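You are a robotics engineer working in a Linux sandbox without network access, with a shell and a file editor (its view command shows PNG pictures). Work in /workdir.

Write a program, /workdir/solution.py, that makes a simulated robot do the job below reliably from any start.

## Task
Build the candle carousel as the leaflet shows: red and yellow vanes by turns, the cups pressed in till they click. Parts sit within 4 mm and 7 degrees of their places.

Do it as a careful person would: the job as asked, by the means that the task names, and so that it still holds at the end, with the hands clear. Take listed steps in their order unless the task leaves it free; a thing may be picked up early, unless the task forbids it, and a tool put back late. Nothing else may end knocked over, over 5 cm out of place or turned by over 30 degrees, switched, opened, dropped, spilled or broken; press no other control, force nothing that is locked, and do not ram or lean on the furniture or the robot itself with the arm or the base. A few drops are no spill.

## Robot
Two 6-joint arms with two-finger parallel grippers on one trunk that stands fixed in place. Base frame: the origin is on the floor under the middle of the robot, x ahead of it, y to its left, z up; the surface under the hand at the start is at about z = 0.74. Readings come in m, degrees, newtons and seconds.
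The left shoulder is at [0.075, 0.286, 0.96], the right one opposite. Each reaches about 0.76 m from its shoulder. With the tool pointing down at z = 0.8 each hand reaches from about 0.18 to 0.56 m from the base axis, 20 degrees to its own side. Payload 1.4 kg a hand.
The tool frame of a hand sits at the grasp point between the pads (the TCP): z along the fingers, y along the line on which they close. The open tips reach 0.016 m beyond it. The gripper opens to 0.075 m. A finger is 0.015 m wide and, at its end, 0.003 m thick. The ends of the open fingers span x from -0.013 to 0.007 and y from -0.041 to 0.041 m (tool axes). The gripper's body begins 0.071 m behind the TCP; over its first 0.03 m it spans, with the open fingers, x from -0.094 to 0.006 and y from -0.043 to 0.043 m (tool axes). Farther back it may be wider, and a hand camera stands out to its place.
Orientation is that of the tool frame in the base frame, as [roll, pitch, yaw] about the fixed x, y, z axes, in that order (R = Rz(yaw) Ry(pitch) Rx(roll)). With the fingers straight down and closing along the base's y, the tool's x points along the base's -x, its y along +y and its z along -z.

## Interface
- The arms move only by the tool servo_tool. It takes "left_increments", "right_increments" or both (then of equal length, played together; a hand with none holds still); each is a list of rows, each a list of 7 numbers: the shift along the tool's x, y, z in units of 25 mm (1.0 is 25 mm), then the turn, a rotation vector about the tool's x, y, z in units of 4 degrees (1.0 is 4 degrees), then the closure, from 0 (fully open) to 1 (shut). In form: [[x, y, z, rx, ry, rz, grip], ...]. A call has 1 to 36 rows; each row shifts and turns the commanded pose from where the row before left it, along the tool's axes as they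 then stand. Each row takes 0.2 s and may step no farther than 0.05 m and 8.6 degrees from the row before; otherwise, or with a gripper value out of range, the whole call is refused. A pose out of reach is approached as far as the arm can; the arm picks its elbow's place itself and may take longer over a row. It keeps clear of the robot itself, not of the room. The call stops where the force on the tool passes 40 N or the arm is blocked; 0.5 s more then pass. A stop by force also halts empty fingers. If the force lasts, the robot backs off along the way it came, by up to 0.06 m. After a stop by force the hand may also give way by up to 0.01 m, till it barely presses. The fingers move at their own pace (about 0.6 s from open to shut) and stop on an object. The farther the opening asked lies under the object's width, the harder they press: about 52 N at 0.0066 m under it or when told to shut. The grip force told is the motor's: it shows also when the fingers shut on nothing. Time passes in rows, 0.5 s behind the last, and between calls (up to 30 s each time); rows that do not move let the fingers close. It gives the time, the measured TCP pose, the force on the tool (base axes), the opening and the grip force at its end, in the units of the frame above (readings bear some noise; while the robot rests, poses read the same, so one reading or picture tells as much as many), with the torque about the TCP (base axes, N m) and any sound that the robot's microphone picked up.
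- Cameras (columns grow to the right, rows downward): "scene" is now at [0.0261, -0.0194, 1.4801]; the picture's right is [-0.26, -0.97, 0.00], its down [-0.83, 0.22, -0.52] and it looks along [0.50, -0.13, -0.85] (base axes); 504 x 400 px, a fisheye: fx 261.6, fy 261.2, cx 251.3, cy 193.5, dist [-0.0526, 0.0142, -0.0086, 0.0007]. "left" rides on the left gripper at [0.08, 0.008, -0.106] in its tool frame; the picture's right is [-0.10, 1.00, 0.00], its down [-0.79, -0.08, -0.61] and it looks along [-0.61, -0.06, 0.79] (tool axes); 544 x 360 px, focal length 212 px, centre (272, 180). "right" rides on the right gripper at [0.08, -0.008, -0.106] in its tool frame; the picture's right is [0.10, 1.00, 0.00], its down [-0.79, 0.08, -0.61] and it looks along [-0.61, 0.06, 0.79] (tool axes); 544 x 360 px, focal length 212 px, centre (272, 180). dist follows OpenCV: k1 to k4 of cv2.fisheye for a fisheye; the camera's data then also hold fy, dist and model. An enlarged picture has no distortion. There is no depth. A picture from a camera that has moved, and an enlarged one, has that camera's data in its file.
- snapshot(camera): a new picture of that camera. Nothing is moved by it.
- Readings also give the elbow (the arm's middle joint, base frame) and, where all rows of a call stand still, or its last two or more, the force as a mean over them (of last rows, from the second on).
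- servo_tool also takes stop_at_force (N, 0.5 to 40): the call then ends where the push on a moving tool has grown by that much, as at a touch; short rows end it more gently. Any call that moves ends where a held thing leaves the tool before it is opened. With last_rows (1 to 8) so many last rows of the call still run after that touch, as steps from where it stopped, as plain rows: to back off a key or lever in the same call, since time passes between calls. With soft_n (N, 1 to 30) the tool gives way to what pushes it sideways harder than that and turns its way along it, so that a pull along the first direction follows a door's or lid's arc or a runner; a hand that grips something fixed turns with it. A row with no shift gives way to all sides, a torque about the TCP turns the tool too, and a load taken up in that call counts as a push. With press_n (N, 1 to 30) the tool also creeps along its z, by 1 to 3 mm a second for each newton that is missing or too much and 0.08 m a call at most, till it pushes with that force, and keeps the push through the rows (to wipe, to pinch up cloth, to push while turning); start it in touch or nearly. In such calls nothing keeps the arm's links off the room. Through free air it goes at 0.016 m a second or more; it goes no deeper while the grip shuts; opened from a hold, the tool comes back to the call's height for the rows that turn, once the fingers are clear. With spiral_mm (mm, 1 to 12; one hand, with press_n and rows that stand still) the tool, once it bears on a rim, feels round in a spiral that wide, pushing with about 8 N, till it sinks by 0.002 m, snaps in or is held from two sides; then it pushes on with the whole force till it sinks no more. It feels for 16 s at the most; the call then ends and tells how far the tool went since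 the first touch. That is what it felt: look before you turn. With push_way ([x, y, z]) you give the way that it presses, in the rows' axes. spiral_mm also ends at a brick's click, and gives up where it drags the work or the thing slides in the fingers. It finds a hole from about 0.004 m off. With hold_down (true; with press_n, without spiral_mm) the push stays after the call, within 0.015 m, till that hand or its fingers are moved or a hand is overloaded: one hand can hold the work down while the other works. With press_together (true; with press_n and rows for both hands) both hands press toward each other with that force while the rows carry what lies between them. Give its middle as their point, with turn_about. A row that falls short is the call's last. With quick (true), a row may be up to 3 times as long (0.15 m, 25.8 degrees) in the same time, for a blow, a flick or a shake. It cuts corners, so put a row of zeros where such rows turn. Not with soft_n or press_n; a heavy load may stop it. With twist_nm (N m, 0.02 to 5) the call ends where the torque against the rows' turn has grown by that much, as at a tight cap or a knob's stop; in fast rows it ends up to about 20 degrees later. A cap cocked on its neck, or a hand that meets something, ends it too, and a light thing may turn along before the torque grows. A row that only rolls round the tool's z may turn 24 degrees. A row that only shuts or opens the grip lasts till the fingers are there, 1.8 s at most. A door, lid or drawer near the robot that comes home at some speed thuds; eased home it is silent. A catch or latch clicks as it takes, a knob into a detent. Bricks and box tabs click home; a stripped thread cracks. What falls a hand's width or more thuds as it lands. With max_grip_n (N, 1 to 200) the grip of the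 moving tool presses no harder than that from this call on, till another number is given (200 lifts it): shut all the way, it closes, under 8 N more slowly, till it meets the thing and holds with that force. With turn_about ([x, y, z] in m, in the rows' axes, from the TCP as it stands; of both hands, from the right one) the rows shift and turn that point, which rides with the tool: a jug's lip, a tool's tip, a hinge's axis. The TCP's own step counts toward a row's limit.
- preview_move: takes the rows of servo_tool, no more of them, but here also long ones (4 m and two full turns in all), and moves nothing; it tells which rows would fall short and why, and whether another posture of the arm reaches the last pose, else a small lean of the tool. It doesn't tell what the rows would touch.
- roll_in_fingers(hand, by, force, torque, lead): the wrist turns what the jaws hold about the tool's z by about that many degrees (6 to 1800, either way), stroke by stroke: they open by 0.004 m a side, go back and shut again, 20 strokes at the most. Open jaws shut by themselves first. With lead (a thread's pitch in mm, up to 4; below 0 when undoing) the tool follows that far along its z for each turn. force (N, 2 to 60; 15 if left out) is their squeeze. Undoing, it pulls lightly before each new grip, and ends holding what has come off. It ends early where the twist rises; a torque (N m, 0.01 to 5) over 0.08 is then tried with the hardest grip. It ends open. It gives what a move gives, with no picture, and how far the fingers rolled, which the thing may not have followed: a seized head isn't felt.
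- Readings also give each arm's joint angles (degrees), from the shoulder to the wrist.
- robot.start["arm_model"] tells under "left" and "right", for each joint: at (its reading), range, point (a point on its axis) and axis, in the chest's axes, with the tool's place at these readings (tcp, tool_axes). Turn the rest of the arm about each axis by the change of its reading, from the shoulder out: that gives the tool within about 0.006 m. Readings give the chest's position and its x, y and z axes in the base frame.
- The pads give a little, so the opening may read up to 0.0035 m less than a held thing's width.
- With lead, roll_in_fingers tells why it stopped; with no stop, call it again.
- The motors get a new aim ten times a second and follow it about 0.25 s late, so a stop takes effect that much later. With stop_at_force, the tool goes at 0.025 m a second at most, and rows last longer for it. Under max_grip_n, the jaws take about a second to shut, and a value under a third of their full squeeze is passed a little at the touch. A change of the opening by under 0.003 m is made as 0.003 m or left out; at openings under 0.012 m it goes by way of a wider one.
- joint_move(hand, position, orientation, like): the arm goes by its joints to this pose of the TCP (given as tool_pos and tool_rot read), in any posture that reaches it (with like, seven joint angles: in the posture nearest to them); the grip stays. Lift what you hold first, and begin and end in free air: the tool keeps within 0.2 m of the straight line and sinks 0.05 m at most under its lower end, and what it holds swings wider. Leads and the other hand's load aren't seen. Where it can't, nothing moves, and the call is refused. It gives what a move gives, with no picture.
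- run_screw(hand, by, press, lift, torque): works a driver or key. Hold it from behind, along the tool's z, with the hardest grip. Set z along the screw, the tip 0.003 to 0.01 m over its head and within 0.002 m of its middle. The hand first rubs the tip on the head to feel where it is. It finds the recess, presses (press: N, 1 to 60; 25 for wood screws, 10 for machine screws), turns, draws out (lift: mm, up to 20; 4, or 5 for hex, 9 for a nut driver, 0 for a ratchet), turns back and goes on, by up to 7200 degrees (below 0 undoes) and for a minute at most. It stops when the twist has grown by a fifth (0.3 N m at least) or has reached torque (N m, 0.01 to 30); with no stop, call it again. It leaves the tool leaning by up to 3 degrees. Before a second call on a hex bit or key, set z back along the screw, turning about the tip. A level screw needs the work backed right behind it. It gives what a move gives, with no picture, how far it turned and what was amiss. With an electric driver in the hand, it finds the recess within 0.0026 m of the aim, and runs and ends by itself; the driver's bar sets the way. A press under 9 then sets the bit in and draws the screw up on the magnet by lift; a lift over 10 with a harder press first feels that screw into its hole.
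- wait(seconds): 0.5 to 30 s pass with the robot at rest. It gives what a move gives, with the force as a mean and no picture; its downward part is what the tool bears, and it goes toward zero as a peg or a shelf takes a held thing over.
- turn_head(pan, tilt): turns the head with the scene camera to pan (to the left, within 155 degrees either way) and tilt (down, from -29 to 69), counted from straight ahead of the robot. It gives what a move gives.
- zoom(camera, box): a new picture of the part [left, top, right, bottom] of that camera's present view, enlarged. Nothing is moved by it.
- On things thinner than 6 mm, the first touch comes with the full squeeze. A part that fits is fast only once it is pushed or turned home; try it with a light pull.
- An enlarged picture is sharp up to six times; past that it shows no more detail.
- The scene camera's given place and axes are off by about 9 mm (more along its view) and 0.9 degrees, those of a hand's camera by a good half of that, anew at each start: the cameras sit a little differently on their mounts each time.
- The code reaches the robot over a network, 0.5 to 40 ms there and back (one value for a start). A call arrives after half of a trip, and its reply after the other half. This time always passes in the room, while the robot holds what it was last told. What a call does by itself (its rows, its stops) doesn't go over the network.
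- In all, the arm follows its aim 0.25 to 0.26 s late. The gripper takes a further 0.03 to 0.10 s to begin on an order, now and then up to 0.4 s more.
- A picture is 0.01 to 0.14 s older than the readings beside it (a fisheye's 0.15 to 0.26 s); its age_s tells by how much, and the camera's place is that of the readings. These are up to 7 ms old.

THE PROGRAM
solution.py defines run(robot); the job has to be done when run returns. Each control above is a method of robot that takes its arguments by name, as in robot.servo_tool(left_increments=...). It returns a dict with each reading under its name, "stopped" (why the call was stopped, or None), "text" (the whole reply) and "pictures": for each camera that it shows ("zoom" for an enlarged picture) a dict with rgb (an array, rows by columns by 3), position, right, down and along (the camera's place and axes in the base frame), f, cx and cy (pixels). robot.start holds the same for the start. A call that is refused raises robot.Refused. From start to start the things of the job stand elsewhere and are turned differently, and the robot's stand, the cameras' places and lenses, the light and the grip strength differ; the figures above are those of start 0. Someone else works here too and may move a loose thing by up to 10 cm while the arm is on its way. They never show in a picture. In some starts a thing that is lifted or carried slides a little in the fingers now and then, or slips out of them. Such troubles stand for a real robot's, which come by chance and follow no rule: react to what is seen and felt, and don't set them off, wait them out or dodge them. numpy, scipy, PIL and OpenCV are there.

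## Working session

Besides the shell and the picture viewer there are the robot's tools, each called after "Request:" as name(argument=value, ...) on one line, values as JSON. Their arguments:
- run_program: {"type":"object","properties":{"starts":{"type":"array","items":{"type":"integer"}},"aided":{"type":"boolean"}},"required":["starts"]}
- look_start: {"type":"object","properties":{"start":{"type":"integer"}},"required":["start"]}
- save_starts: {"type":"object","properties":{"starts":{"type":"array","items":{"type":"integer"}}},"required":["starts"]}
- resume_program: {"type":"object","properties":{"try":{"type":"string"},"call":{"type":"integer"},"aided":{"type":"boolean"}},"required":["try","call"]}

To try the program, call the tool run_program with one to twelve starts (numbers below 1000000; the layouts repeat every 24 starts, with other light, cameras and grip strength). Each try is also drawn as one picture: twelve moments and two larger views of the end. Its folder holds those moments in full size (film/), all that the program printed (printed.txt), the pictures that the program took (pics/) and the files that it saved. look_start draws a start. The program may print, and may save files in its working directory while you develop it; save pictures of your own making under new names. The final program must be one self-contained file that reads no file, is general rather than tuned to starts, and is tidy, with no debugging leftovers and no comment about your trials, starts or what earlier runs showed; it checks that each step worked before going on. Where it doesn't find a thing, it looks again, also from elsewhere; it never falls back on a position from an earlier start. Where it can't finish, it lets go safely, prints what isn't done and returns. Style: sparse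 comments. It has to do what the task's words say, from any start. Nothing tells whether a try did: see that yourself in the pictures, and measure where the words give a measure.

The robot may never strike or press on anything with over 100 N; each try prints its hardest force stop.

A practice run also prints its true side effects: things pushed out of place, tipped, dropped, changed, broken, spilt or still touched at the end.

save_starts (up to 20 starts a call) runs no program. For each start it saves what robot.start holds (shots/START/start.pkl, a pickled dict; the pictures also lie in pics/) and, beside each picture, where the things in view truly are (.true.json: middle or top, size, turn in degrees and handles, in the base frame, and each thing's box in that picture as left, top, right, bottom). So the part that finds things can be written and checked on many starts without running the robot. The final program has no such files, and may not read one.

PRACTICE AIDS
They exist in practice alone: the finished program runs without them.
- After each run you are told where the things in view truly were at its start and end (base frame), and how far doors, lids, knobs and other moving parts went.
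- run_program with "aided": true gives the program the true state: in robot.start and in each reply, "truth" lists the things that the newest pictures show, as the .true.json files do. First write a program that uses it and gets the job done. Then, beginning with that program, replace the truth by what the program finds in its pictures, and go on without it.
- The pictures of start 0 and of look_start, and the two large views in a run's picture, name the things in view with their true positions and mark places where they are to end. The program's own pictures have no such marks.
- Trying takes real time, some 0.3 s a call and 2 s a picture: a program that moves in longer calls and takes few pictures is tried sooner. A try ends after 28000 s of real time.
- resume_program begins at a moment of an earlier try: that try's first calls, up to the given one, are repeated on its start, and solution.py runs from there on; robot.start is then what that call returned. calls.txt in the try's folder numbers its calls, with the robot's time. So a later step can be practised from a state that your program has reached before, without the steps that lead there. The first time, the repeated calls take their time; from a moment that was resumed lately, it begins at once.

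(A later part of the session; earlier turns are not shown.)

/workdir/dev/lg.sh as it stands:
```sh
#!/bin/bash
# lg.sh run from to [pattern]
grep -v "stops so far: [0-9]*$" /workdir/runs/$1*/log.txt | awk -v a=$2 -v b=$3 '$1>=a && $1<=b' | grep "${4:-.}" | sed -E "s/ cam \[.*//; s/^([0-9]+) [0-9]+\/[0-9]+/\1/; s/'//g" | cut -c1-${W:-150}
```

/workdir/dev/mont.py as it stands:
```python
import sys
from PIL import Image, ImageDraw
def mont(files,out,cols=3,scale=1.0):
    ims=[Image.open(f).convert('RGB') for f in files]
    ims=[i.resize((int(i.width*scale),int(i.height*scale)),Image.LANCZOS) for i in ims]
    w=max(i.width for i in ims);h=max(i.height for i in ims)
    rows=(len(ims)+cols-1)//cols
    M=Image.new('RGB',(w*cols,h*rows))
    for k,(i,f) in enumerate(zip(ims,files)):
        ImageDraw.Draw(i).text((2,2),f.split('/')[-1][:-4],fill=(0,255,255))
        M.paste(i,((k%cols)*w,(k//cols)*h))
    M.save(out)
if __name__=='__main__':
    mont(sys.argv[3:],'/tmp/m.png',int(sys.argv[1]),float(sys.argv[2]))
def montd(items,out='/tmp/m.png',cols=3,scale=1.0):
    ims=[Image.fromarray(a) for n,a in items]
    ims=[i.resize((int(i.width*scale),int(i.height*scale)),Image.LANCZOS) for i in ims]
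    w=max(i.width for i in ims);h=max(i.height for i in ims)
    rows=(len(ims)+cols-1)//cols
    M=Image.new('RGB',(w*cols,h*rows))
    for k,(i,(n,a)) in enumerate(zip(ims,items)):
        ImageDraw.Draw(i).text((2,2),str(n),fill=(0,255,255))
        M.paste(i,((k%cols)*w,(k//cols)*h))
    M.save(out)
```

```bash
cd /workdir; cat src/j_grips.py src/b_parts.py
```

```text
# ---------------------------------------------------------------- ways to hold a part

BACK, HOVER = 0.055, 0.02
SPARES = (0.016, 0.009)
CRANK_COST, HANDOVER_COST, STOP_COST = 0.35, 0.7, 0.5
TIP = np.array([0, 0, 0.01])
# Where the fingertips push the carousel round: mm from its axis, mm over the part's foot, degrees behind the part.
LEVERS = {"vane": [(73, 15, 30), (93, 15, 28)], "pumpkin": [(48, 30, 48)]}


def pinch(point, closing, pointing, depth):
    """The part's pose in the tool frame when the pads meet it at the point, `depth` mm beyond the TCP."""
    R = np.array([cross(closing, pointing), closing, pointing]).T
    return inv(frame((np.array(point) - depth * np.array(pointing)) * MM, R))


def fan(first, second, degrees):
    return [np.cos(a) * np.array(first) + np.sin(a) * np.array(second) for a in np.radians(degrees)]


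def round_pinches(spots):
    return [(pinch((0, 0, z), (0, side, 0), way, depth), 2 * r, cost + 0.02 * depth)
            for z, r, cost in spots for way in fan(-UP, (1, 0, 0), range(0, 181, 10)) for side in (1, -1) for depth in (2, 9)]


def vane_pinches():
    x, y, z = LEAF[:3, :3].T
    on_leaf, circuit = (lambda *p: apply(LEAF, np.array(p) * MM) / MM), range(0, 360, 10)
    across, in_stem = (0, 1, 0), fan((1, 0, 0), UP, circuit)
    spots = [((4, 0, 24), across, in_stem, 4.8, (6, 11), 0.0), ((14, 0, 24), across, in_stem, 4.8, (6, 11), 0.0),
             ((8, 0, 27), across, in_stem, 4.8, (11,), 0.3),
             ((15, 0, 22.5), UP, fan((1, 0, 0), across, circuit), 16.7, (11, 12.5), 0.5),
             (on_leaf(28, 0, 0), z, fan(x, y, circuit), 1.5, (3, 10), 0.0),
             (on_leaf(46, 0, 0), z, fan(x, y, circuit), 1.5, (3, 10), 0.1),
             (on_leaf(64, 0, 0), z, fan(x, y, circuit), 1.5, (3,), 0.3)]
    return [(pinch(point, side * np.array(closing), way, depth), width, cost + 0.02 * depth)
            for point, closing, ways, width, depths, cost in spots for way in ways for side in (1, -1) for depth in depths]


def touches_pads_alone(shape, hold, width):
    P, (balls, radii) = apply(hold, shape.skin(0.0025)), hand_balls(0.0, "left")
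    palm = slice(2 * len(FINGER_BALLS), None)
    ajar = fingers(min(width + SPARES[1], FULL_OPENING), True)
    return (fingers(width, True).distance(P).min() > -0.2 * MM
            and (shape.distance(apply(inv(hold), balls[palm])) - radii[palm]).min() > 0.012
            and ajar.distance(P + np.array([0, 0.008, 0.016, 0.03])[:, None, None] * UP).min() > 0.0025)


class Grips:
    """Ways to hold a kind of part; `spins` are the turns about its axis that make no difference to them."""

    def __init__(self, kind, pinches):
        self.holds, self.widths, self.costs = (np.array(x) for x in zip(*pinches))
        self.spins = turns(2, np.arange(0, 360, 360 if kind.family == "vane" else 10))


@functools.lru_cache(None)
def grips_of(kind):
    spots = {"turntable": [(50, 10.4, 0), (72, 10.4, 0), (120, 10.2, 0.4)], "pumpkin": [(27, 16.3, 0)],
             "cup": [(28, 12, 0), (13.6, 19, 0.6)], "candle": [(62, 8, 0), (42, 8, 0.1), (20, 8, 0.3)],
             "hub": [(28, 10.9, 0), (11, 29, 0.2)]}.get(kind.name)
    pinches = [(hold, width * MM, cost) for hold, width, cost in (round_pinches(spots) if spots else vane_pinches())]
    return Grips(kind, [p for p in pinches if touches_pads_alone(kind.shape, *p[:2])])


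class Stance:
    """An arm's tool pose with a part held as `hold`; `opening` is how wide the fingers go to take it or let go,
    and `crank` how far the carousel has to be turned first."""

    def __init__(self, cost, arm, tool, hold, width, opening, grip=None, target=None):
        self.cost, self.arm, self.tool, self.hold, self.width, self.opening = cost, arm, tool, hold, width, opening
        self.grip, self.target, self.crank = grip, target, 0


def like_failures(arm, tools):
    """How many of the poses at which this arm had trouble each tool pose resembles."""
    return sum((np.linalg.norm(tools[:, :3, 3] - T[:3, 3], axis=1) < 0.02)
               & (np.linalg.norm(tools[:, :3, :3] - T[:3, :3], axis=(1, 2)) < 0.45) for T in arm.failures)


def stance_costs(arm, tools, widths, rise, skip, flare, spares=SPARES):
    """What it costs to come to each tool pose along the fingers, and to go up from it by `rise`; and the opening."""
    ways = np.stack([tools, tools @ shift(z=-0.4 * BACK), tools @ shift(z=-BACK), tools, shift(z=0.5 * rise) @ tools,
                     shift(z=rise) @ tools, shift(z=-0.004) @ tools])
    q = arm.model.joints_for(ways)
    room = arm.model.room(q).min(0)
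    costs, openings = np.full(len(tools), np.inf), np.zeros(len(tools))
    for n, spare in enumerate(spares):
        live = np.nonzero((room > 3) & (costs > 0.9))[0]
        wide, clear = np.minimum(widths + spare, FULL_OPENING), np.full(len(tools), FAR)
        for k in range(6):
            if len(live):
                found = arm.clearance(q[k, live], (wide if k < 3 else widths)[live], None, skip[k > 2], False, flare)
                clear[live] = np.minimum(clear[live], found)
                live = live[found > 0.5 * MM]
        cost = 0.004 / (clear[live] + 2 * MM) + 5 / room[live] + 0.4 * n
        better = live[cost < costs[live]]
        costs[live], openings[better] = np.minimum(costs[live], cost), wide[better]
    return costs + 0.5 * like_failures(arm, tools), openings


def best_per_grip(arm, tools, grips, judge, most=900):
    """Of the tool poses given for each grip, the cheapest: (grip, which pose, cost, opening)."""
    room = arm.model.room(arm.model.joints_for(tools))
    rank = np.argsort(np.argsort(-room, axis=1), axis=1)
    i, j = np.nonzero(room > 3)
    order = np.argsort(rank[i, j] % 3 * 100 + rank[i, j], kind="stable")[:most]
    i, j = i[order], j[order]
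    if not len(i):
        return []
    costs, openings = judge(tools[i, j], grips.widths[i], j)
    found = {i[k]: (i[k], j[k], costs[k] + grips.costs[i[k]], openings[k]) for k in np.argsort(-costs) if np.isfinite(costs[k])}
    return sorted(found.values(), key=lambda f: f[2])


ASKEW = np.array([shift(z=0.008) @ turn((np.cos(a), 0, np.sin(a)), degrees) @ shift(z=-0.008)
                  for degrees in (11, 22) for a in np.arange(8) * np.pi / 4])


def takes(arm, thing, grips):
    """Stances that take the thing; a vane that lies loose may be met askew, since the fingers turn it square."""
    rise = 0.03
    square = thing.pose @ grips.spins @ np.linalg.inv(grips.holds)[:, None]
    found = [Stance(cost, arm, square[i, j], inv(square[i, j]) @ thing.pose, grips.widths[i], opening, i, thing)
             for i, j, cost, opening in best_per_grip(
                 arm, square, grips, lambda tools, widths, _: stance_costs(arm, tools, widths, rise, [[thing]] * 2, 0.015))]
    if thing.kind.family == "vane" and not thing.holder and not any(s.cost < 1.2 for s in found):
        def judge(tools, widths, j):
            costs, openings = stance_costs(arm, tools, widths, rise, [[], [thing]], 0.015, (0.02, 0.028, 0.014))
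            return costs + 0.4 * (1 + j // 8), openings

        found += [Stance(cost, arm, square[i, 0] @ ASKEW[j], grips.holds[i], grips.widths[i], opening, i, thing)
                  for i, j, cost, opening in best_per_grip(arm, square @ ASKEW, grips, judge, 2000)]
    return found


def puts(arm, thing, grips, sockets):
    """Stances that fit the thing into one of the sockets; best where the hand's camera sees both peg and hole."""
    seats = np.array([s.pose() @ spin for s in sockets for spin in grips.spins])
    tools = seats @ np.linalg.inv(grips.holds)[:, None]

    def judge(tried, widths, j):
        costs, openings = stance_costs(arm, tried, widths, sockets[0].depth + HOVER, [[thing]] * 2, 0.05)
        rise = np.degrees(np.arcsin(unit((tried @ arm.mount)[:, :3, 3] - seats[j, :3, 3] - sockets[0].depth * UP)[:, 2]))
        return costs + 0.012 * np.maximum(np.abs(rise - 22) - 12, 0), openings

    return [Stance(cost, arm, tools[i, j], grips.holds[i], grips.widths[i], opening, i, sockets[j // len(grips.spins)])
            for i, j, cost, opening in best_per_grip(arm, tools, grips, judge, 1500)]


@functools.lru_cache(None)
def meeting_places(arm):
    """Tool poses in the free room between the arms, at which this one is well within its limits."""
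    random = np.random.default_rng(0)
    T = np.tile(np.eye(4), (60000, 1, 1))
    T[:, :3, :3] = Rotation.from_quat(random.normal(size=(len(T), 4))).as_matrix()
    T[:, :3, 3] = random.uniform([0.22, -0.16, 0.86], [0.46, 0.16, 1.14], (len(T), 3))
    T = T[arm.model.room(arm.model.joints_for(T)) > 14]
    return T[arm.model.room(arm.model.joints_for(T @ shift(z=-BACK))) > 6][:5000]


def hands_apart(giver, taker, across, widths):
    """The least gap between the hands while the taker, at `across` in the giver's frame, comes and the giver goes."""
    (mine, my_radii), (its, its_radii) = (hand_balls(np.array([w, w + SPARES[0]]), arm.hand)
                                          for arm, w in zip((giver, taker), widths))
    least = FAR
    for wide, back in ((0, 0), (1, 0), (1, 0.012), (1, 0.03), (1, BACK)):
        for a, b in ((mine[0], its[wide] - back * UP), (mine[wide] - back * UP, its[0])):
            least = min(least, (cdist(a, apply(across, b)) - my_radii[:, None] - its_radii).min())
            if least < 0.004:
                return least
    return least


def meet(thing, given, taken):
    """The cheapest place to hand the thing over, from the grip of one stance to that of the other: a stance for each."""
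    giver, taker, best = given.arm, taken.arm, None
    for spin in grips_of(thing.kind).spins[::3]:
        across = given.hold @ spin @ inv(taken.hold)
        apart = hands_apart(giver, taker, across, (given.width, taken.width))
        if apart < 0.004:
            continue
        places = meeting_places(giver)
        room = taker.model.room(taker.model.joints_for(places @ across))
        places = places[np.argsort(-room + 60 * places[:, 2, 3])[:min(16, int((room > 8).sum()))]]
        if not len(places):
            continue
        q = [arm.model.joints_for(np.stack([T, T @ shift(z=-BACK)])) for arm, T in ((giver, places), (taker, places @ across))]
        room = np.minimum(giver.model.room(q[0]), taker.model.room(q[1])).min(0)
        for k in np.nonzero(room > 6)[0]:
            clear = min(giver.clearance(q[0][:, k], given.width, (thing.shape, given.hold), [thing], False).min(),
                        taker.clearance(q[1][:, k], taken.width, None, [thing], False).min())
            cost = 0.003 / apart + 0.004 / max(clear, MM) + 5 / room[k]
            if clear > 0.02 and (best is None or cost < best[0].cost):
                (a, r), (b, s) = giver.balls(q[0][0, k], given.width), taker.balls(q[1][:, k], taken.width)
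                palms = r > 0.0135
                if ball_gaps(b[:, s[:b.shape[1]] > 0.0135], s[s > 0.0135], a[palms[:len(a)]], r[palms]).min() > 0.035:
                    best = [Stance(cost, s.arm, T, inv(T) @ places[k] @ given.hold, s.width, min(s.width + SPARES[0], FULL_OPENING))
                            for s, T in ((given, places[k]), (taken, places[k] @ across))]
                    break
    return best


def arc(cell, T, degrees):
    """The tool pose with its tip carried round the carousel's axis."""
    tip = apply(T, TIP)
    return shift(*(apply(cell.base.pose @ turn("z", degrees) @ inv(cell.base.pose), tip) - tip)) @ T


def best_crank(cell, degrees):
    """Where shut fingers can begin to push a vane or a pumpkin round by that much: a stance, or None."""
    axis, sense, random, found = cell.base.pose[:3, 3], np.sign(degrees), np.random.default_rng(0), []
    levers = cell.named("vane", "set") or cell.named("pumpkin", "set")
    stations = [(0, BACK), (0, 0.4 * BACK), *((a, 0) for a in np.linspace(0, degrees, 6)), (degrees, 0.4 * BACK), (degrees, BACK)]
    for arm in [arm for arm in cell.arms if levers and not arm.load]:
        facing = heading(axis - arm.model.root[:3, 3])
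        leans = np.array([leaning(facing + yaw, lean, 130 * roll ** 3) @ frame(-TIP)
                          for yaw, lean, roll in random.uniform([-45, 0, -1], [45, 60, 1], (60, 3))])
        spots = [(lever, heading(lever.pose[:3, 3] - axis) - sense * behind, radius, height)
                 for lever in levers for radius, height, behind in LEVERS[lever.kind.family]]
        at, radius, height = np.array([(a, r * MM, lever.pose[2, 3] + h * MM) for lever, a, r, h in spots]).T
        tools = np.tile(leans, (len(stations), len(spots), 1, 1, 1))
        along = np.zeros(tools.shape[1:3])
        for k, (turned, back) in enumerate(stations):
            a = np.radians(at + turned)
            tools[k, ..., :3, 3] += np.c_[axis[0] + radius * np.cos(a), axis[1] + radius * np.sin(a), height][:, None]
            tools[k] = tools[k] @ shift(z=-back)
            along += np.abs(np.c_[-np.sin(a), np.cos(a)] @ leans[:, :2, 2].T) / len(stations)
        tools = tools.reshape(len(stations), -1, 4, 4)
        q = arm.model.joints_for(tools)
        room = arm.model.room(q).min(0)
        costs = 5 / np.maximum(room, 1) + along.ravel() + 0.5 * like_failures(arm, tools[2])
        live = np.array([i for i in np.argsort(costs) if room[i] > 5][:80], int)
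        clear = np.full(len(costs), FAR)
        for k, (turned, _) in enumerate(stations):
            if len(live):
                with cell.turned(turned):
                    clear[live] = np.minimum(clear[live], arm.clearance(q[k, live], 0.0, mate=False, flare=0.04))
                live = live[clear[live] > 3 * MM]
        found += [Stance(costs[i] + 0.006 / clear[i], arm, tools[2, i], None, 0.0, 0.0, target=spots[i // len(leans)][0]) for i in live]
    return min(found, key=lambda s: s.cost, default=None)


def ends_of(cell, arm, thing, grips, sockets, cranks):
    """For each grip the cheapest stance that fits the thing, with the carousel as it stands or turned."""
    found = puts(arm, thing, grips, sockets)
    for degrees in cranks:
        with cell.turned(degrees):
            for stance in puts(arm, thing, grips, sockets):
                stance.cost, stance.crank = stance.cost + CRANK_COST + abs(degrees) / 500, degrees
                found.append(stance)
    return {s.grip: s for s in sorted(found, key=lambda s: -s.cost)}


def free_spots(cell, thing):
    """A few places on the table, apart from each other, with the most room around them."""
    P = np.array([(x, y, TABLE_Z + 0.015) for x in np.arange(0.34, 0.55, 0.02) for y in np.arange(-0.44, 0.45, 0.02)])
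    room = np.min([t.shape.distance(apply(inv(t.pose), P)) for t in cell.things if t is not thing], 0)
    worth, spots = np.minimum(room, thing.shape.radius + 0.05) - 0.06 * np.abs(P[:, 1]), []
    for i in np.argsort(-worth):
        if room[i] > thing.shape.radius + 0.005 and all(np.linalg.norm(P[i] - spot) > 0.14 for spot in spots):
            spots.append(P[i])
    return spots[:4]


def resting_poses(cell, thing):
    poses = []
    for spot, (roll, pitch) in itertools.product(free_spots(cell, thing), thing.kind.rests):
        for yaw in range(0, 360, 360 if roll in (0, 180) else 40):
            pose = frame(spot) @ turn("z", yaw) @ turn("y", pitch) @ turn("x", roll) @ frame(-thing.shape.centre)
            poses.append(lay(cell, thing.shape, pose, spot + UP))
    return poses


def held_grip(arm):
    return Grips(arm.load.kind, [(arm.hold, arm.width, 0.0)])


class Route:
    """From a stance that takes a part to one that fits it, by way of a `meeting` of the hands or a `stop` on the table."""

    def __init__(self, cost=np.inf, start=None, end=None, meeting=None, stop=None):
        self.cost, self.start, self.end, self.meeting, self.stop = cost, start, end, meeting, stop


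def by_handover(cell, starts, ends, best):
    if min(s.cost for s in starts) + HANDOVER_COST + 1 > best.cost:
        return best
    pairs = sorted(((s.cost + e.cost + HANDOVER_COST, s, e) for s in starts for e in ends(cell.other(s.arm)).values()),
                   key=lambda p: p[0])
    if len(pairs) > 21:
        pairs = pairs[:20] + [pairs[i] for i in np.unique(np.geomspace(20, len(pairs) - 1, 250).astype(int))]
    for cost, start, end in pairs:
        if cost + 0.55 < best.cost:
            meeting = meet(start.target, start, end)
            if meeting and cost + meeting[0].cost < best.cost:
                best = Route(cost + meeting[0].cost, start, end, meeting=meeting)
    return best


def by_table(cell, starts, ends, best):
    """Lays the part down where it can be taken better; failing that, anywhere."""
    if min(s.cost for s in starts) + STOP_COST + 2 > best.cost:
        return best
    thing = min(starts, key=lambda s: s.cost).target
    for pose in resting_poses(cell, thing):
        with cell.supposing(thing, pose):
            there = {arm: takes(arm, thing, grips_of(thing.kind)) for arm in cell.arms}
            onward = min([s.cost + ends(arm)[s.grip].cost for arm in cell.arms for s in there[arm] if s.grip in ends(arm)]
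                         + [20 + cell.random.random()])
            stops = {(s.arm, s.grip): s for arm in cell.arms
                     for s in reversed(takes(arm, thing, held_grip(arm)) if arm.load is thing else there[arm])}
        for start in starts:
            stop = stops.get((start.arm, start.grip)) if start.target is thing else None
            if stop and start.cost + stop.cost + STOP_COST + onward < best.cost:
                best = Route(start.cost + stop.cost + STOP_COST + onward, start, stop=stop)
    return best


def best_route(cell, things, sockets):
    """The cheapest way to bring one of the things to a socket."""
    thing, grips, cranks = things[0], grips_of(things[0].kind), []
    if sockets and thing.kind.family in LEVERS:
        senses = [sense for sense in (1, -1) if best_crank(cell, 30 * sense)]
        most = {1: 360, 2: 260}.get(len(sockets), 160) // max(len(senses), 1)
        cranks = [sense * degrees for sense in senses for degrees in range(20, most + 1, 20)]

    @functools.lru_cache(None)
    def ends(arm, as_held=False):
        return ends_of(cell, arm, thing, held_grip(arm) if as_held else grips, sockets, cranks) if sockets else {}

    starts = [Stance(0.0, arm, arm.pose(), arm.hold, arm.width, None, 0, thing) for arm in cell.arms if arm.load is thing]
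    starts = starts or [s for t in things for arm in cell.arms for s in takes(arm, t, grips)]
    best = Route()
    for start in sorted(starts, key=lambda s: s.cost):
        end = start.cost + 0.3 < best.cost and ends(start.arm, start.arm.load is thing).get(start.grip)
        if end and start.cost + end.cost < best.cost:
            best = Route(start.cost + end.cost, start, end)
    return by_table(cell, starts, ends, by_handover(cell, starts, ends, best)) if starts else best


# ---------------------------------------------------------------- the kit, in mm; a part's origin is its foot

def rounded(length, width, r):
    corners = ((1, 1), (-1, 1), (-1, -1), (1, -1))
    return np.vstack([circle(sx * (length / 2 - r), sy * (width / 2 - r), r, 16)[np.arange(4 * i, 4 * i + 5) % 16]
                      for i, (sx, sy) in enumerate(corners)])


def board(length, width, holes, radius):
    return Shape([Plate("wood", rounded(length, width, 9.5), 20, shift(z=0.01))],
                 [Mouths([circle(holes, y, radius) for y in (-75, 0, 75)], 20)])


def row_of(x, z):
    return [shift(x * MM, y * MM, z * MM) for y in (-75, 0, 75)]


def around(x, z, count):
    return [turn("z", 360 * i / count) @ shift(x * MM, 0, z * MM) for i in range(count)]


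LEAF_SIDE = [(0, 7.8), (1.2, 12), (3, 13.8), (5.5, 14.1), (10, 12.7), (14.5, 11.6), (17.5, 12.6), (21, 17.2), (23.5, 21),
             (26, 21.9), (29, 20.3), (33, 17.5), (36.5, 17.2), (40, 19.7), (43, 22.7), (45.5, 23.9), (48, 22.9),
             (52, 18.9), (56, 16), (60, 16.2), (65, 17.7), (68, 17.3), (71, 13.8), (74.5, 6), (78, 0.9), (82, 1.1)]
LEAF = shift(26.6 * MM, 0, 27.2 * MM) @ turn("x", -30.5)


def vane(colour):
    stem = [(-3.8, 0), (3.8, 0), (4.6, 0.9), (4.6, 14.2), (18.2, 14.2), (36, 23.1), (36, 30.8), (-5.9, 30.9), (-5.9, 14.2),
            (-4.6, 14.2), (-4.6, 0.9)]
    leaf = [(x, -y) for x, y in LEAF_SIDE] + [(85.6, 0)] + LEAF_SIDE[::-1]
    return Shape([Plate("wood", stem, 4.8, turn("x", 90)), Plate(colour, leaf, 1.5, LEAF, sharp=False)])


BASE = Shape([Lathe("wood", [(0, 3, 0), (122, 3, 0), (122, 20, 1), (0, 20, 0)], 96),
              Lathe("metal", [(0, 20, 0), (8.15, 20, 1), (8.15, 23.4, 1), (2.8, 23.4, 0), (2.8, 91, 0), (0.8, 98, 0),
                              (0, 98, 0)], 24)],
             [Mouths(ring_of(circle(96.1, 0, 5.5), 3), 20)])
TURNTABLE = Shape([Lathe("green", [(0, 0, 0), (61, 0, 1), (61, 12, 1), (0, 12, 0)]),
                   Lathe("wood", [(0, 12, 0), (10.6, 12, 1), (10.3, 87, 0), (11.6, 95, 0), (10.3, 101, 0), (10, 159.3, 0),
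                                  (8.5, 164, 0), (11, 170.3, 0), (11, 175.2, 1), (6, 175.2, 1), (6, 189.3, 0), (4.8, 191.2, 1),
                                  (0, 191.2, 0)], rough=0.25)],
                  [Mouths(ring_of(circle(41, 0, 4.7), 3), 12)])
PUMPKIN = Shape([Lathe("orange", [(0, 15, 0), (10, 15, 0), (12.9, 17, 0), (15.2, 21, 0), (16.3, 25, 0), (16.3, 29, 0),
                                  (15.6, 33, 0), (13.4, 37, 0), (10.5, 39.4, 0), (7, 40, 0), (0, 38, 0)], 24, 0.7),
                 Lathe("wood", [(0, 0, 0), (3.2, 0, 0), (4, 1, 0), (4, 11.2, 0), (11, 11.2, 1), (11, 15.2, 1), (0, 15.2, 0)]),
                 Lathe("stalk", [(0, 38, 0), (2.9, 39, 0), (1.7, 45, 0), (0, 48, 0)], 12, 1.2)])
CUP = Shape([Lathe("brass", [(0, 0, 0), (4.2, 0, 0), (5, 1.2, 0), (5, 11, 0), (16.7, 11, 0), (19, 13.6, 1), (12, 15.6, 1),
                             (12, 34.6, 1), (9.3, 34.6, 1), (8.35, 33.6, 1), (8.35, 18.6, 1), (0, 18.6, 0)])])
CANDLE = Shape([Lathe("wax", [(0, 0, 0), (7.2, 0, 0), (8, 1, 0), (8, 72.5, 0), (7.2, 73.7, 1), (0, 74, 0)], 32),
                Lathe("wick", [(0, 74, 0), (0.6, 74, 0), (0.6, 82, 0), (0, 82, 0)], 6)])
HUB = Shape([Lathe("wood", [(0, 0, 0), (29, 0, 0), (29, 16.6, 1), (0, 16.6, 0)]),
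             Lathe("dark", [(0, 16.6, 0), (9.6, 16.6, 1), (7, 21, 0), (10.9, 26, 0), (10.9, 30, 0), (9, 31, 0),
                            (8.4, 39.7, 0), (0.3, 48, 0), (0, 48, 0)], 24, 0.3)],
            [Mouths(ring_of(oblong(20.6, 0, 9.3, 5.3), 6), 16.6)])
LEAFLET = Shape([Plate("paper", [(0, 0), (175, 0), (175, 260), (148, 260)], 424, turn("x", 90))])
BOARDS = {board(200, 220, -75, 5.3): {"cup": row_of(-75, 9.5), "candle": row_of(-17, 6), "vane": row_of(36, 6)},
          board(120, 200, -34.6, 4.2): {"pumpkin": row_of(-34.6, 9.3), "vane": row_of(27, 6)}}


class Kind:
    """`paint` finds it, in a patch of at least `area` mm2 about `spot`. It lies at one of the `rests`, given as roll and
    pitch, or near one of the `leanings`; a turn by `period` about its axis doesn't show."""

    def __init__(self, name, shape, count, paint, area, spot, rests, leanings, period=None):
        self.name, self.shape, self.count, self.paint, self.area = name, shape, count, paint, area
        self.spot, self.period, self.family = np.array(spot) * MM, period, name.split()[-1]
        self.rests, self.leanings = ([r if np.ndim(r) else (r, 0) for r in rolls] for rolls in (rests, leanings))


VANE_LIES = ([(41, 10.5), (53, 6)],
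             [(0, 0), (25, 5), (85, 5), (120, 0), (150, 0), (180, 0), (-144, 0), (-90, 0), (-45, 10), (30, -15), (60, -15),
              (100, -15), (-120, -15), (-170, -15)])
KINDS = {k.name: k for k in (
    Kind("turntable", TURNTABLE, 1, "green", 2500, (0, 0, 12), (0, 106), (), 120),
    Kind("pumpkin", PUMPKIN, 3, "orange", 250, (0, 0, 28), (0, 72), (100, 138)),
    Kind("cup", CUP, 3, "brass", 200, (0, 0, 19), (0, 42, 108, 180), (25, 75)),
    Kind("candle", CANDLE, 3, "wax", 150, (0, 0, 55), (0, 90), (75, 105)),
    Kind("hub", HUB, 1, "wood", 700, (0, 0, 14), (0, 90, 132), (), 60),
    Kind("red vane", vane("red"), 3, "red", 200, (68, 0, 28), *VANE_LIES),
    Kind("yellow vane", vane("yellow"), 3, "yellow", 200, (68, 0, 28), *VANE_LIES))}

FINGER = [(-30, 9.1, -37.2, 12.8), (-13.2, 8.5, -27.3, 6.5), (16, 6.8, -6, 2.55)]
FINGER_ROOT = [(-70, 9, -94, 28), (-58, 8.5, -88, 24), (-48, 8.5, -62, 20)]
FULL_OPENING = 0.075


def fingers(opening, whole=False):
    return Shape([Finger(FINGER_ROOT * whole + FINGER, opening / 2 + 0.7 * MM, side) for side in (1, -1)])


# ---------------------------------------------------------------- colours

WOOD_RGB, TABLE_RGB = np.array([200, 168, 124]), np.array([128, 97, 76])
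# From pale to deep, as log(red / green) and log(green / blue), and the width of that band.
TINTS = {"wood": (0.13, 0.24, 0.25, 0.55, 0.06), "yellow": (0.17, 0.5, 0.28, 1.35, 0.065),
         "orange": (0.44, 0.5, 0.75, 1.45, 0.1), "red": (0.42, 0.0, 1.25, 0.25, 0.12),
         "green": (-0.05, 0.25, -0.16, 0.65, 0.08), "brass": (0.15, 0.6, 0.6, 1.7, 0.17),
         "wax": (0.0, 0.02, 0.08, 0.15, 0.06), "paper": (-0.02, -0.08, 0.04, 0.02, 0.07),
         "stalk": (0.08, 0.25, 0.2, 0.6, 0.1)}


def tint(paint, rgb):
    """How well the colours pass for that paint, from 0 to 1."""
    u0, v0, u1, v1, width = TINTS[paint]
    c = np.log(rgb + 4)
    u, v, du, dv = c[..., 0] - c[..., 1] - u0, c[..., 1] - c[..., 2] - v0, u1 - u0, v1 - v0
    t = np.clip((u * du + v * dv) / (du * du + dv * dv), 0, 1)
    return 1 / (1 + (((u - t * du) ** 2 + (v - t * dv) ** 2) / width ** 2) ** 2)


def plausible(paint, inner, outer, rim):
    """How likely an edge with these colours on its two sides is one of that paint."""
    if paint == "hole":
        return (inner.sum(-1) < 0.85 * outer.sum(-1)) * 1.0
    if paint == "hand":
        grey = np.abs(inner[..., 0] - inner[..., 2]) < 15 + 0.25 * inner[..., 0]
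        return np.where(inner.sum(-1) < outer.sum(-1), 1.0, 0.3) * np.where(grey, 1.0, 0.3)
    if paint not in TINTS:
        return np.ones(inner.shape[:2])
    mine, beyond = tint(paint, inner), tint(paint, outer)
    if paint == "brass":
        mine = np.maximum(mine, inner[..., 0] > 225)
    if paint == "wood":
        return 0.35 + 0.65 * np.where(rim, mine, np.maximum(mine, beyond))
    return (0.15 + 0.85 * np.where(rim, mine, np.maximum(mine, beyond))) * (1 - 0.4 * beyond * rim)
```

```bash
cd /workdir; ls runs | tail -8; dev/lg.sh 023_start7 0 9999 'ROUTE\|TROUBLE\|CRANK' | cut -c1-110 | head -120
```

```text
022_start1
022_start3
022_start8
022_start9
023_start11
023_start3
023_start7
023_start8
69 ROUTE turntable 1.31 loose right 0.65 [-1.4 -0.5 121.3]  right 0.66 0 lean 49.92 50.00
82 ROUTE turntable 0.23 held right 0.00 [-1.3 -0.2 117.5]  right 0.23 0 lean 48.71 49.42
119 ROUTE pumpkin 1.22 loose right 0.47 [-6.8 -1.2 32.8]  right 0.75 0 lean 50.05 50.04
131 ROUTE pumpkin 0.85 held right 0.00 [-2.9 0.3 33.0]  right 0.85 0 lean 49.08 51.34
162 ROUTE pumpkin 1.55 loose right 0.74 [-4.4 -5.3 32.8]  right 0.82 0 lean 50.12 50.08
174 ROUTE pumpkin 0.92 held right 0.00 [-4.6 -5.2 30.1]  right 0.92 0 lean 49.44 52.52
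210 ROUTE pumpkin 2.76 loose right 0.74 [-0.0 6.9 32.8]  right 2.02 100 lean 21.34 50.07
210 CRANK 100 80 left 0.89 pumpkin [0.50 0.09 0.81] 25.36
227 ROUTE pumpkin 2.53 loose right 0.83 [-0.0 5.8 33.9]  right 1.71 0 lean 31.34 40.08
243 ROUTE pumpkin 1.54 held right 0.00 [0.0 5.2 34.1]  right 1.54 0 lean 31.99 33.40
317 TROUBLE the pumpkin doesnt go into its place
326 ROUTE pumpkin 1.76 held right 0.00 [-0.1 6.5 33.5]  right 1.76 40 lean 29.59 45.60
326 CRANK 40 40 left 0.96 pumpkin [0.46 0.03 0.81] 30.77
343 ROUTE pumpkin 1.45 held right 0.00 [-0.1 6.5 33.5]  right 1.45 0 lean 29.59 45.74
421 TROUBLE the pumpkin doesnt go into its place
431 ROUTE pumpkin 1.84 held right 0.00 [0.2 6.4 33.5]  right 1.84 20 lean 29.13 42.12
431 CRANK 20 20 left 1.06 pumpkin [0.49 -0.00 0.81] 26.57
447 ROUTE pumpkin 1.43 held right 0.00 [0.2 6.4 33.5]  right 1.43 0 lean 29.13 42.13
481 ROUTE cup 1.13 loose left 0.46 [-0.0 -4.5 35.8]  left 0.67 0 lean 29.94 30.00
495 ROUTE cup 0.50 held left 0.00 [0.0 -3.6 35.8]  left 0.50 0 lean 30.38 29.97
534 ROUTE cup 1.19 loose left 0.51 [-0.8 -4.4 35.8]  left 0.69 0 lean 29.99 30.00
547 ROUTE cup 0.58 held left 0.00 [-0.3 -2.4 34.5]  left 0.58 0 lean 30.76 30.36
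577 ROUTE cup 1.31 loose right 0.60 [1.2 -6.8 33.8]  right 0.71 0 lean 50.04 50.00
594 ROUTE cup 0.64 held right 0.00 [1.8 -9.2 33.9]  right 0.64 0 lean 49.54 51.00
672 TROUBLE the cup doesnt go into its place
683 ROUTE cup 0.80 held right 0.00 [1.7 -8.4 33.9]  right 0.80 0 lean 29.58 51.36
769 TROUBLE the cup doesnt go into its place
780 ROUTE cup 0.79 held right 0.00 [1.3 -6.4 33.4]  right 0.79 0 lean 29.21 51.14
870 TROUBLE the cup doesnt go into its place
881 ROUTE cup 1.15 held right 0.00 [1.4 -6.8 33.5]  right 1.15 0 lean 29.42 51.39
972 TROUBLE the cup doesnt go into its place
983 ROUTE cup 1.43 held right 0.00 [1.3 -7.1 33.5]  right 1.43 0 lean 29.13 51.56
1069 TROUBLE the cup doesnt go into its place
1080 ROUTE cup 1.42 held right 0.00 [1.2 -6.2 33.4]  right 1.42 0 lean 29.09 51.46
1169 TROUBLE the cup doesnt go into its place
1180 ROUTE cup 1.65 held right 0.00 [1.3 -6.1 33.2]  right 1.65 0 lean 29.59 51.47
1269 TROUBLE the cup doesnt go into its place
1280 ROUTE cup 1.97 held right 0.00 [1.3 -6.8 33.3]  right 1.97 0 lean 29.23 51.56
1375 TROUBLE the cup doesnt go into its place
1386 ROUTE cup 2.20 held right 0.00 [1.0 -6.5 33.1]  right 2.20 0 lean 29.28 51.66
1473 TROUBLE the cup doesnt go into its place
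1484 ROUTE cup 1.96 held right 0.00 [1.0 -7.0 33.2] stop right 0.31 0 lean 29.57 51.86
1501 ROUTE cup 1.15 loose right 0.44 [-4.5 -0.0 35.8]  right 0.70 0 lean 29.84 30.00
1513 ROUTE cup 0.56 held right 0.00 [-2.0 -0.1 35.2]  right 0.56 0 lean 30.42 30.89
1546 ROUTE candle 0.52 loose left 0.23 [-1.3 -0.2 63.5]  left 0.29 0 lean 41.06 40.00
1560 ROUTE candle 0.24 held left 0.00 [-2.1 -0.4 64.0]  left 0.24 0 lean 43.87 49.06
1584 TROUBLE the candle doesnt show where it should
1596 ROUTE candle 0.25 held left 0.00 [-2.2 -0.4 64.1]  left 0.25 0 lean 28.90 49.02
1632 ROUTE candle 0.54 loose left 0.24 [-1.3 0.2 63.5]  left 0.30 0 lean 40.55 40.00
1648 ROUTE candle 0.26 held left 0.00 [-3.5 0.3 63.5]  left 0.26 0 lean 44.27 47.93
1682 ROUTE candle 0.62 loose left 0.27 [-1.3 0.8 63.3]  left 0.36 0 lean 50.03 49.99
1696 ROUTE candle 0.30 held left 0.00 [-2.6 1.5 65.0]  left 0.30 0 lean 52.43 54.82
1741 TROUBLE the candle doesnt show where it should
1753 ROUTE candle 0.70 held left 0.00 [-1.3 0.4 64.8]  left 0.70 0 lean 28.97 52.91
1775 TROUBLE the candle doesnt show where it should
1791 ROUTE candle 0.80 held left 0.00 [-2.5 1.2 64.9]  left 0.80 0 lean 29.13 53.31
1850 ROUTE hub 2.41 loose left 1.72 [5.4 2.0 17.9]  left 0.69 0 lean 40.11 40.20
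1863 ROUTE hub 0.31 held left 0.00 [3.4 1.1 16.6]  left 0.31 0 lean 40.06 40.17
1902 ROUTE red vane 0.99 loose right 0.65 [53.6 -2.4 28.6]  right 0.34 0 lean 61.57 61.51
1916 ROUTE red vane 0.28 held right 0.00 [54.4 -4.9 29.6]  right 0.28 0 lean 64.25 62.81
1947 ROUTE red vane 2.90 loose left 1.19 [6.9 0.0 32.4]  left 1.71 -80 lean 38.94 40.83
1947 CRANK -80 -80 left 1.12 red vane [0.59 -0.00 0.97] 49.09
1968 ROUTE red vane 2.39 loose left 1.19 [6.9 0.0 32.4]  left 1.20 0 lean 38.94 40.90
1984 ROUTE red vane 1.13 held left 0.00 [7.6 -0.4 30.5]  left 1.13 0 lean 38.08 40.54
2016 TROUBLE the red vane doesnt sit right
2023 ROUTE red vane 0.55 loose right 0.28 [54.6 -2.6 28.7]  right 0.27 0 lean 66.59 61.03
2036 ROUTE red vane 0.23 held right 0.00 [58.2 -6.5 30.7]  right 0.23 0 lean 68.32 63.16
2042 TROUBLE the hub doesnt show where it should
```

```bash
cd /workdir; cat dev/rec.py; cat dev/x_main.py; cat dev/ed.py; cat dev/show.py
```

```text
import pickle, time, os, copy
np.set_printoptions(precision=1,suppress=True,linewidth=190,floatmode='fixed')
MD=np.array([1000]*3+[57.3]*3)
T0=time.time(); LOG=[]; SHOTS=[]; TAP=[]
def fmt(x):
    if isinstance(x,(float,np.floating)): return '%.2f'%x
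    if isinstance(x,np.ndarray): return '['+' '.join(('%.2f' if np.abs(x).max()<1.001 else '%.1f')%v for v in x.ravel())+']'
    return str(x)
def note(*a,shot=None):
    t=TAP[0] if TAP else None
    s='%s %s '%(t.n if t else '', '%.0f/%.0f'%(t.last['time_s'],time.time()-T0) if t else '')+' '.join(fmt(x) for x in a)
    if shot and t:
        for k,p in enumerate({id(x.picture):x.picture for x in shot}.values()):
            im=np.clip(p.rgb,0,255).astype(np.uint8)
            for x in shot:
                if x.picture is p and len(x.points):
                    x.pull(1.0); u=x.picture.project(apply(x.relative(),x.points))
                    for v,q in zip(u,x.support): cv2.circle(im,tuple(np.round(v*16).astype(int).tolist()),10,(0,255,0) if q>0.3 else (0,80,255),-1,cv2.LINE_AA,4)
            if p.size[0]>p.size[1]*1.4: im=im[::-1,::-1]
            cv2.imwrite('o%04d_%d.jpg'%(t.n,k),im[...,::-1])
    if t: open('log.txt','a').write(s+'\n')
    else: print(s)
class Tap:
    """records replies"""
    def __init__(s,robot,keep=False): s.r=robot; s.start=robot.start; s.Refused=robot.Refused; s.P=[]; s.L=[]; s.truth=robot.start.get('truth'); s.last=robot.start; s.n=0; s.keep=keep; TAP[:]=[s]
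    def __getattr__(s,name):
        def f(**kw):
            r=getattr(s.r,name)(**kw); s.n+=1
            if r.get('truth'): s.truth=r['truth']
            if 'left_tool_pos' in r: s.last=r
            st={k:v for k,v in s.last.items() if k not in('pictures','arm_model','truth')}
            if s.keep:
                for c,p in (r.get('pictures') or {}).items(): s.P.append((kw.get('camera',c),p,st,r.get('truth')))
            s.L.append((name,kw,st,r.get('text'),s.n,r.get('truth')))
            odd=[l for l in (r.get('text') or '').split('\n') if l and not l.startswith(('time_s','left_','right_','chest','head pan','left joints allow','right joints allow','stops so far'))]
            if odd and name not in('zoom','snapshot'): note('TEXT',name,' | '.join(odd))
            return r
        return f
    def save(s,**more): pickle.dump(dict(P=s.P,L=s.L,start=s.start,**more),open('data.pkl','wb'))
def shapes(): return [BASE,LEAFLET]+list(BOARDS)+[k.shape for k in KINDS.values()]
class _P(pickle.Pickler):
    def persistent_id(s,o):
        if isinstance(o,Tap): return ('tap',)
        if isinstance(o,Kind): return ('kind',o.name)
        if isinstance(o,Shape):
            k=[i for i,x in enumerate(shapes()) if x is o]
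            return ('shape',k[0]) if k else ('none',)
        if isinstance(o,Sight): return ('none',)
        if isinstance(o,type) and globals().get(o.__name__) is o and o.__name__!='Rotation': return ('class',o.__name__)
class _U(pickle.Unpickler):
    def persistent_load(s,p): return {'tap':lambda:TAP[0] if TAP else None,'kind':lambda:KINDS[p[1]],'shape':lambda:shapes()[p[1]],'none':lambda:None,'class':lambda:globals()[p[1]]}[p[0]]()
def checkpoint(cell,label=""):
    if not TAP: return
    cell.call("wait",seconds=.5); cell.reply={k:v for k,v in cell.reply.items() if k!="pictures"}
    n=TAP[0].n; _P(open('ck%04d.pkl'%n,'wb')).dump((n,cell)); note('CHECKPOINT',n,label)
def restore(path):
    n,cell=_U(open(path,'rb')).load()
    if TAP: TAP[0].n=n
    return cell
def resumed(robot):
    """the checkpoint whose time and readings match robot.start"""
    import glob,json
    if robot.start.get('time_s',0)<1: return None
    for f in open('/workdir/dev/resume.txt').read().split():
        f=glob.glob('/workdir/runs/%s*/ck%04d.pkl'%(f.split(':')[0],int(f.split(':')[1])))[0]; c=restore(f)
        if all(np.abs(np.array(c.reply[h+'_tool_pos'])-robot.start[h+'_tool_pos']).max()<.001 for h in HANDS) and abs(c.reply['time_s']-robot.start['time_s'])<35: return c
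    raise Exception('no checkpoint')
def true_of(name,near):
    t=min([x for x in TAP[0].truth or [] if name.split()[-1] in x['name']],key=lambda x:np.linalg.norm(np.array(x['centre'])-near),default=None)
    return t and (t['centre'],t['tilt'],t['yaw'],t['foot_top_z'])
def keep(what,*things):
    if not TAP: return
    saved=[(p,p.rgb) for t in things for p in (t if isinstance(t,list) else [t]) if isinstance(p,Picture)]; c=things[0]; rep=c.reply; c.reply={k:v for k,v in rep.items() if k!='pictures'}
    for p,rgb in saved: p.rgb=rgb.astype(np.float16)
    _P(open('k%04d_%s.pkl'%(TAP[0].n,what),'wb')).dump(things); c.reply=rep
    for p,rgb in saved: p.rgb=rgb
def kept(path):
    things=_U(open(path,'rb')).load()
    for t in things:
        for p in (t if isinstance(t,list) else [t]):
            if isinstance(p,Picture): p.rgb=p.rgb.astype(np.float32)
    return things
SKIP=()
def run(robot):
    global SKIP
    robot=Tap(robot); c=resumed(robot); t0=time.process_time()
    SKIP=open('/workdir/dev/skip.txt').read().split()
    try:
        if not c:
            c=Cell(robot); get_ready(c)
        build(c); finish(c)
        print({k:len(c.named(k,'set')) for k in KINDS},'cpu %d'%(time.process_time()-t0))
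    finally: robot.save()
def sub(f,a,b,n=1):
    import glob
    f=glob.glob('/workdir/src/%s_*.py'%f)[0] if len(f)==1 else f
    s=open(f).read(); assert a in s,(f,a); open(f,'w').write(s.replace(a,b) if n==0 else s.replace(a,b,n))
def block(f,start,end,new):
    """replace from `start` up to (not including) `end`; end=None: to the file's end"""
    import glob
    f=glob.glob('/workdir/src/%s_*.py'%f)[0] if len(f)==1 else f
    s=open(f).read(); i=s.index(start); j=len(s) if end is None else s.index(end,i+1); open(f,'w').write(s[:i]+new+s[j:])
import sys,glob
sys.path.insert(0,'/workdir/dev')
from mont import mont
run=glob.glob('/workdir/runs/%s*'%sys.argv[1])[0]; cols=int(sys.argv[2]); sc=float(sys.argv[3])
fs=[f for n in sys.argv[4:] for f in sorted(glob.glob('%s/o%04d_%s.jpg'%(run,int(n.split('_')[0]),n.split('_')[1] if '_' in n else '*')))]
mont(fs,'/tmp/m.png',cols,sc)
```

```bash
cd /workdir; W=170 dev/lg.sh 023_start7 243 300 | grep -v CHECK; echo; W=170 dev/lg.sh 023_start7 447 480 | grep -v CHECK
```

```text
243 ROUTE pumpkin 1.54 held right 0.00 [0.0 5.2 34.1]  right 1.54 0 lean 31.99 33.40
245 over True 1.31 26.54 0.25
247 observe [turntable, pumpkin] [0.54 0.71 0.74 0.00] 0 [-0.0 -0.1 1.5 0.1 0.1 0.0] [0.34 0.78 0.06 0.87 0.14 0.68]
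247 misfit 2.30 25.02 0.91
248 over True 0.82 16.83 0.37
250 observe [turntable, pumpkin] [0.56 0.72 0.72 0.00] 0 [-0.64 -0.18 0.45 0.09 -0.00 -0.88] [-0.17 -0.15 0.10 0.04 0.06 -0.11]
250 misfit 0.65 16.41 0.29
256 over True 0.56 13.94 0.43
257 enter 2.09 10.38 0.86 F [-0.1 1.0 1.4]
258 enter 1.62 10.63 0.64 F [-0.50 0.80 0.10]
259 rubbed 0.72 9.36 0.55 F [0.4 0.3 3.5]
260 rubbed 0.26 9.45 0.48 F [0.7 0.1 2.3]
267 over True 0.91 17.11 0.35
269 observe [turntable, pumpkin] [0.57 0.71 0.71 0.00] 0 [-0.40 0.67 0.11 0.03 -0.00 -0.06] [-0.05 0.31 0.02 0.35 0.06 0.16]
269 misfit 0.70 17.00 0.48
272 over True 0.41 12.04 0.14
273 enter 2.01 12.89 0.74 F [-0.50 -0.10 0.00]
274 rubbed 1.72 9.38 0.49 F [-1.3 -1.8 2.2]
275 rubbed 1.01 8.78 0.49 F [-2.2 -2.6 2.4]
278 over True 0.32 18.61 0.56
280 observe [turntable, pumpkin] [0.58 0.68 0.73 0.00] 0 [-0.6 0.3 -0.0 -0.0 0.0 -1.5] [-0.46 0.28 0.01 0.57 0.77 -0.08]
280 misfit 0.94 18.64 0.45
286 over False 0.45 11.00 0.80
287 enter 0.65 10.61 0.88 F [-0.7 -1.9 0.5]
288 enter 0.87 9.60 0.20 F [-1.0 -1.6 1.2]
289 rubbed 1.18 8.88 0.06 F [-1.2 -2.3 1.8]
290 rubbed 1.96 8.81 0.45 F [-1.0 -1.5 2.8]
296 over True 0.47 17.14 0.14
298 observe [turntable, pumpkin] [0.57 0.64 0.70 0.00] 0 [0.12 0.31 0.06 0.03 -0.01 0.61] [-0.08 -0.00 0.08 0.15 0.26 -0.07]
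298 misfit 0.30 17.14 0.28
299 over True 0.11 14.16 0.33
300 enter 1.25 11.48 0.48 F [0.50 1.00 0.70]

447 ROUTE pumpkin 1.43 held right 0.00 [0.2 6.4 33.5]  right 1.43 0 lean 29.13 42.13
451 over True 1.05 26.51 0.41
453 observe [turntable, pumpkin] [0.66 0.69 0.69 0.00] 0 [-0.9 0.7 1.4 -0.2 0.0 -0.2] [-0.48 0.12 -0.18 0.04 0.21 -0.11]
453 misfit 1.10 24.90 0.52
457 over True 0.92 18.08 0.53
459 observe [turntable, pumpkin] [0.66 0.68 0.70 0.00] 0 [-0.2 0.2 -0.5 -0.0 0.0 1.3] [-0.14 -0.10 0.06 -0.13 0.22 0.16]
459 misfit 0.40 18.59 0.74
463 over True 0.14 14.68 0.85
464 enter 0.53 10.12 0.15 F [0.2 0.3 1.1]
465 enter 0.74 9.31 0.22 F [-0.7 0.4 1.7]
466 rubbed 2.86 -0.29 1.19 F [-0.5 -1.9 -0.1]
466 down 2.86 -0.29 1.19 F [-0.5 -1.9 -0.1]
467 bear 3 3.14 -0.91 1.43 F [0.0 -0.9 3.1]
467 rest 3.14 -0.91 1.43 F [0.0 -0.9 3.1]
469 observe [turntable, pumpkin] [0.67 0.75 0.69 0.00] 0 [-1.8 0.8 -0.5 -0.0 -0.0 -0.7] [0.52 0.07 0.14 0.12 -0.80 0.06]
469 misfit 1.54 -0.22 0.68
475 observe [turntable, pumpkin] [0.63 0.62 0.70 0.91] 0 [1.3 -1.0 -0.1 -0.1 0.1 -0.2] [0.8 -1.4 0.7 0.5 1.2 0.1]
475 final 0.72 0.74 1.25 ([0.473, 0.027, 0.793], 0, -24.0, [0.768, 0.818])
480 carousel [0.78 0.67 0.70 0.64 0.60] [0.51 0.04] [62.4, -170.8]
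```

```bash
cd /workdir; W=190 dev/lg.sh 023_start7 594 640 | grep -v CHECK; W=190 dev/lg.sh 023_start7 495 530 'bear\|TEXT\|down\|rest';  W=190 dev/lg.sh 023_start7 1513 1545 'bear\|TEXT\|down\|rest'
```

```text
594 ROUTE cup 0.64 held right 0.00 [1.8 -9.2 33.9]  right 0.64 0 lean 49.54 51.00
596 over True 0.80 25.95 0.66
600 observe [base, cup] [0.78 0.54 0.81 0.55] 0 [1.1 -0.4 -0.5 -0.0 0.1 0.1] [0.3 0.1 0.3 0.4 -1.2 -0.1]
600 misfit 0.83 26.38 1.77
602 over True 1.35 17.08 0.53
604 observe [base, cup] [0.69 0.59 0.79 0.53] 0 [0.00 -0.02 0.05 -0.14 -0.20 0.17] [-0.04 0.03 -0.28 -0.01 0.13 0.01]
604 misfit 1.10 16.38 0.42
605 over True 0.59 11.93 0.27
606 enter 1.60 11.13 0.59 F [0.00 -0.30 0.10]
607 rubbed 1.26 7.54 0.15 F [0.00 0.00 0.70]
608 rubbed 1.13 1.06 0.21 F [1.8 0.6 -0.8]
609 down 0.25 1.49 0.20 F [-1.1 -1.9 1.0]
610 bear 9 2.29 -1.82 0.50 F [1.4 0.7 6.3]
611 TEXT servo_tool stops so far: 1 | stopped in row 5 (right hand): the arm was blocked; the commanded pose is now the measured one
611 bear 15 0.52 0.39 0.10 F [0.40 -0.90 1.00]
612 rest 0.43 0.72 0.20 F [0.60 0.90 0.90]
618 over True 0.45 17.26 0.32
620 observe [base, cup] [0.69 0.57 0.78 0.53] 0 [0.20 -0.03 0.64 0.00 -0.09 -0.07] [0.25 -0.01 0.20 -0.01 -0.33 -0.28]
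620 misfit 0.53 16.75 0.16
626 over True 0.52 14.06 0.33
627 enter 0.96 10.00 0.86 F [0.10 -0.50 0.60]
628 enter 0.46 8.22 0.13 F [-0.40 -0.50 0.50]
629 rubbed 1.15 4.08 0.27 F [0.70 -0.50 -0.40]
630 down 0.66 1.81 0.34 F [-1.8 -0.7 -0.3]
631 bear 9 2.50 -2.29 0.27 F [3.3 1.3 5.2]
632 rest 0.13 0.59 0.34 F [-0.60 -0.20 -0.90]
634 over True 0.02 16.46 0.22
636 observe [base, cup] [0.74 0.59 0.77 0.54] 0 [0.32 0.31 0.22 0.11 0.07 -0.11] [-0.08 0.14 0.04 -0.00 0.20 -0.06]
636 misfit 0.26 16.49 0.37
638 over True 0.51 14.16 0.40
639 enter 1.58 11.16 0.89 F [0.50 0.40 -0.60]
640 rubbed 1.73 6.18 0.10 F [0.00 -0.40 0.00]
517 down 0.85 0.65 1.07 F [-1.3 0.1 4.0]
518 bear 9 1.06 -1.39 0.78 F [1.0 -0.2 8.5]
519 bear 15 2.44 -3.13 0.41 F [0.2 -0.2 14.7]
520 TEXT servo_tool heard: snap
520 bear 20 4.26 -5.38 0.07 F [-1.5 -0.4 18.9]
521 rest 1.39 -0.52 1.39 F [-2.3 0.6 -1.3]
1528 down 0.64 0.88 0.40 F [-0.70 -0.10 0.00]
1529 bear 9 0.89 -1.26 0.58 F [0.1 0.1 6.9]
1530 bear 15 2.99 -3.23 1.03 F [-1.3 -0.6 14.4]
1531 bear 20 4.78 -5.33 1.23 F [-0.1 -0.9 20.2]
1533 rest 2.01 -0.06 0.23 F [0.70 0.60 0.30]
```

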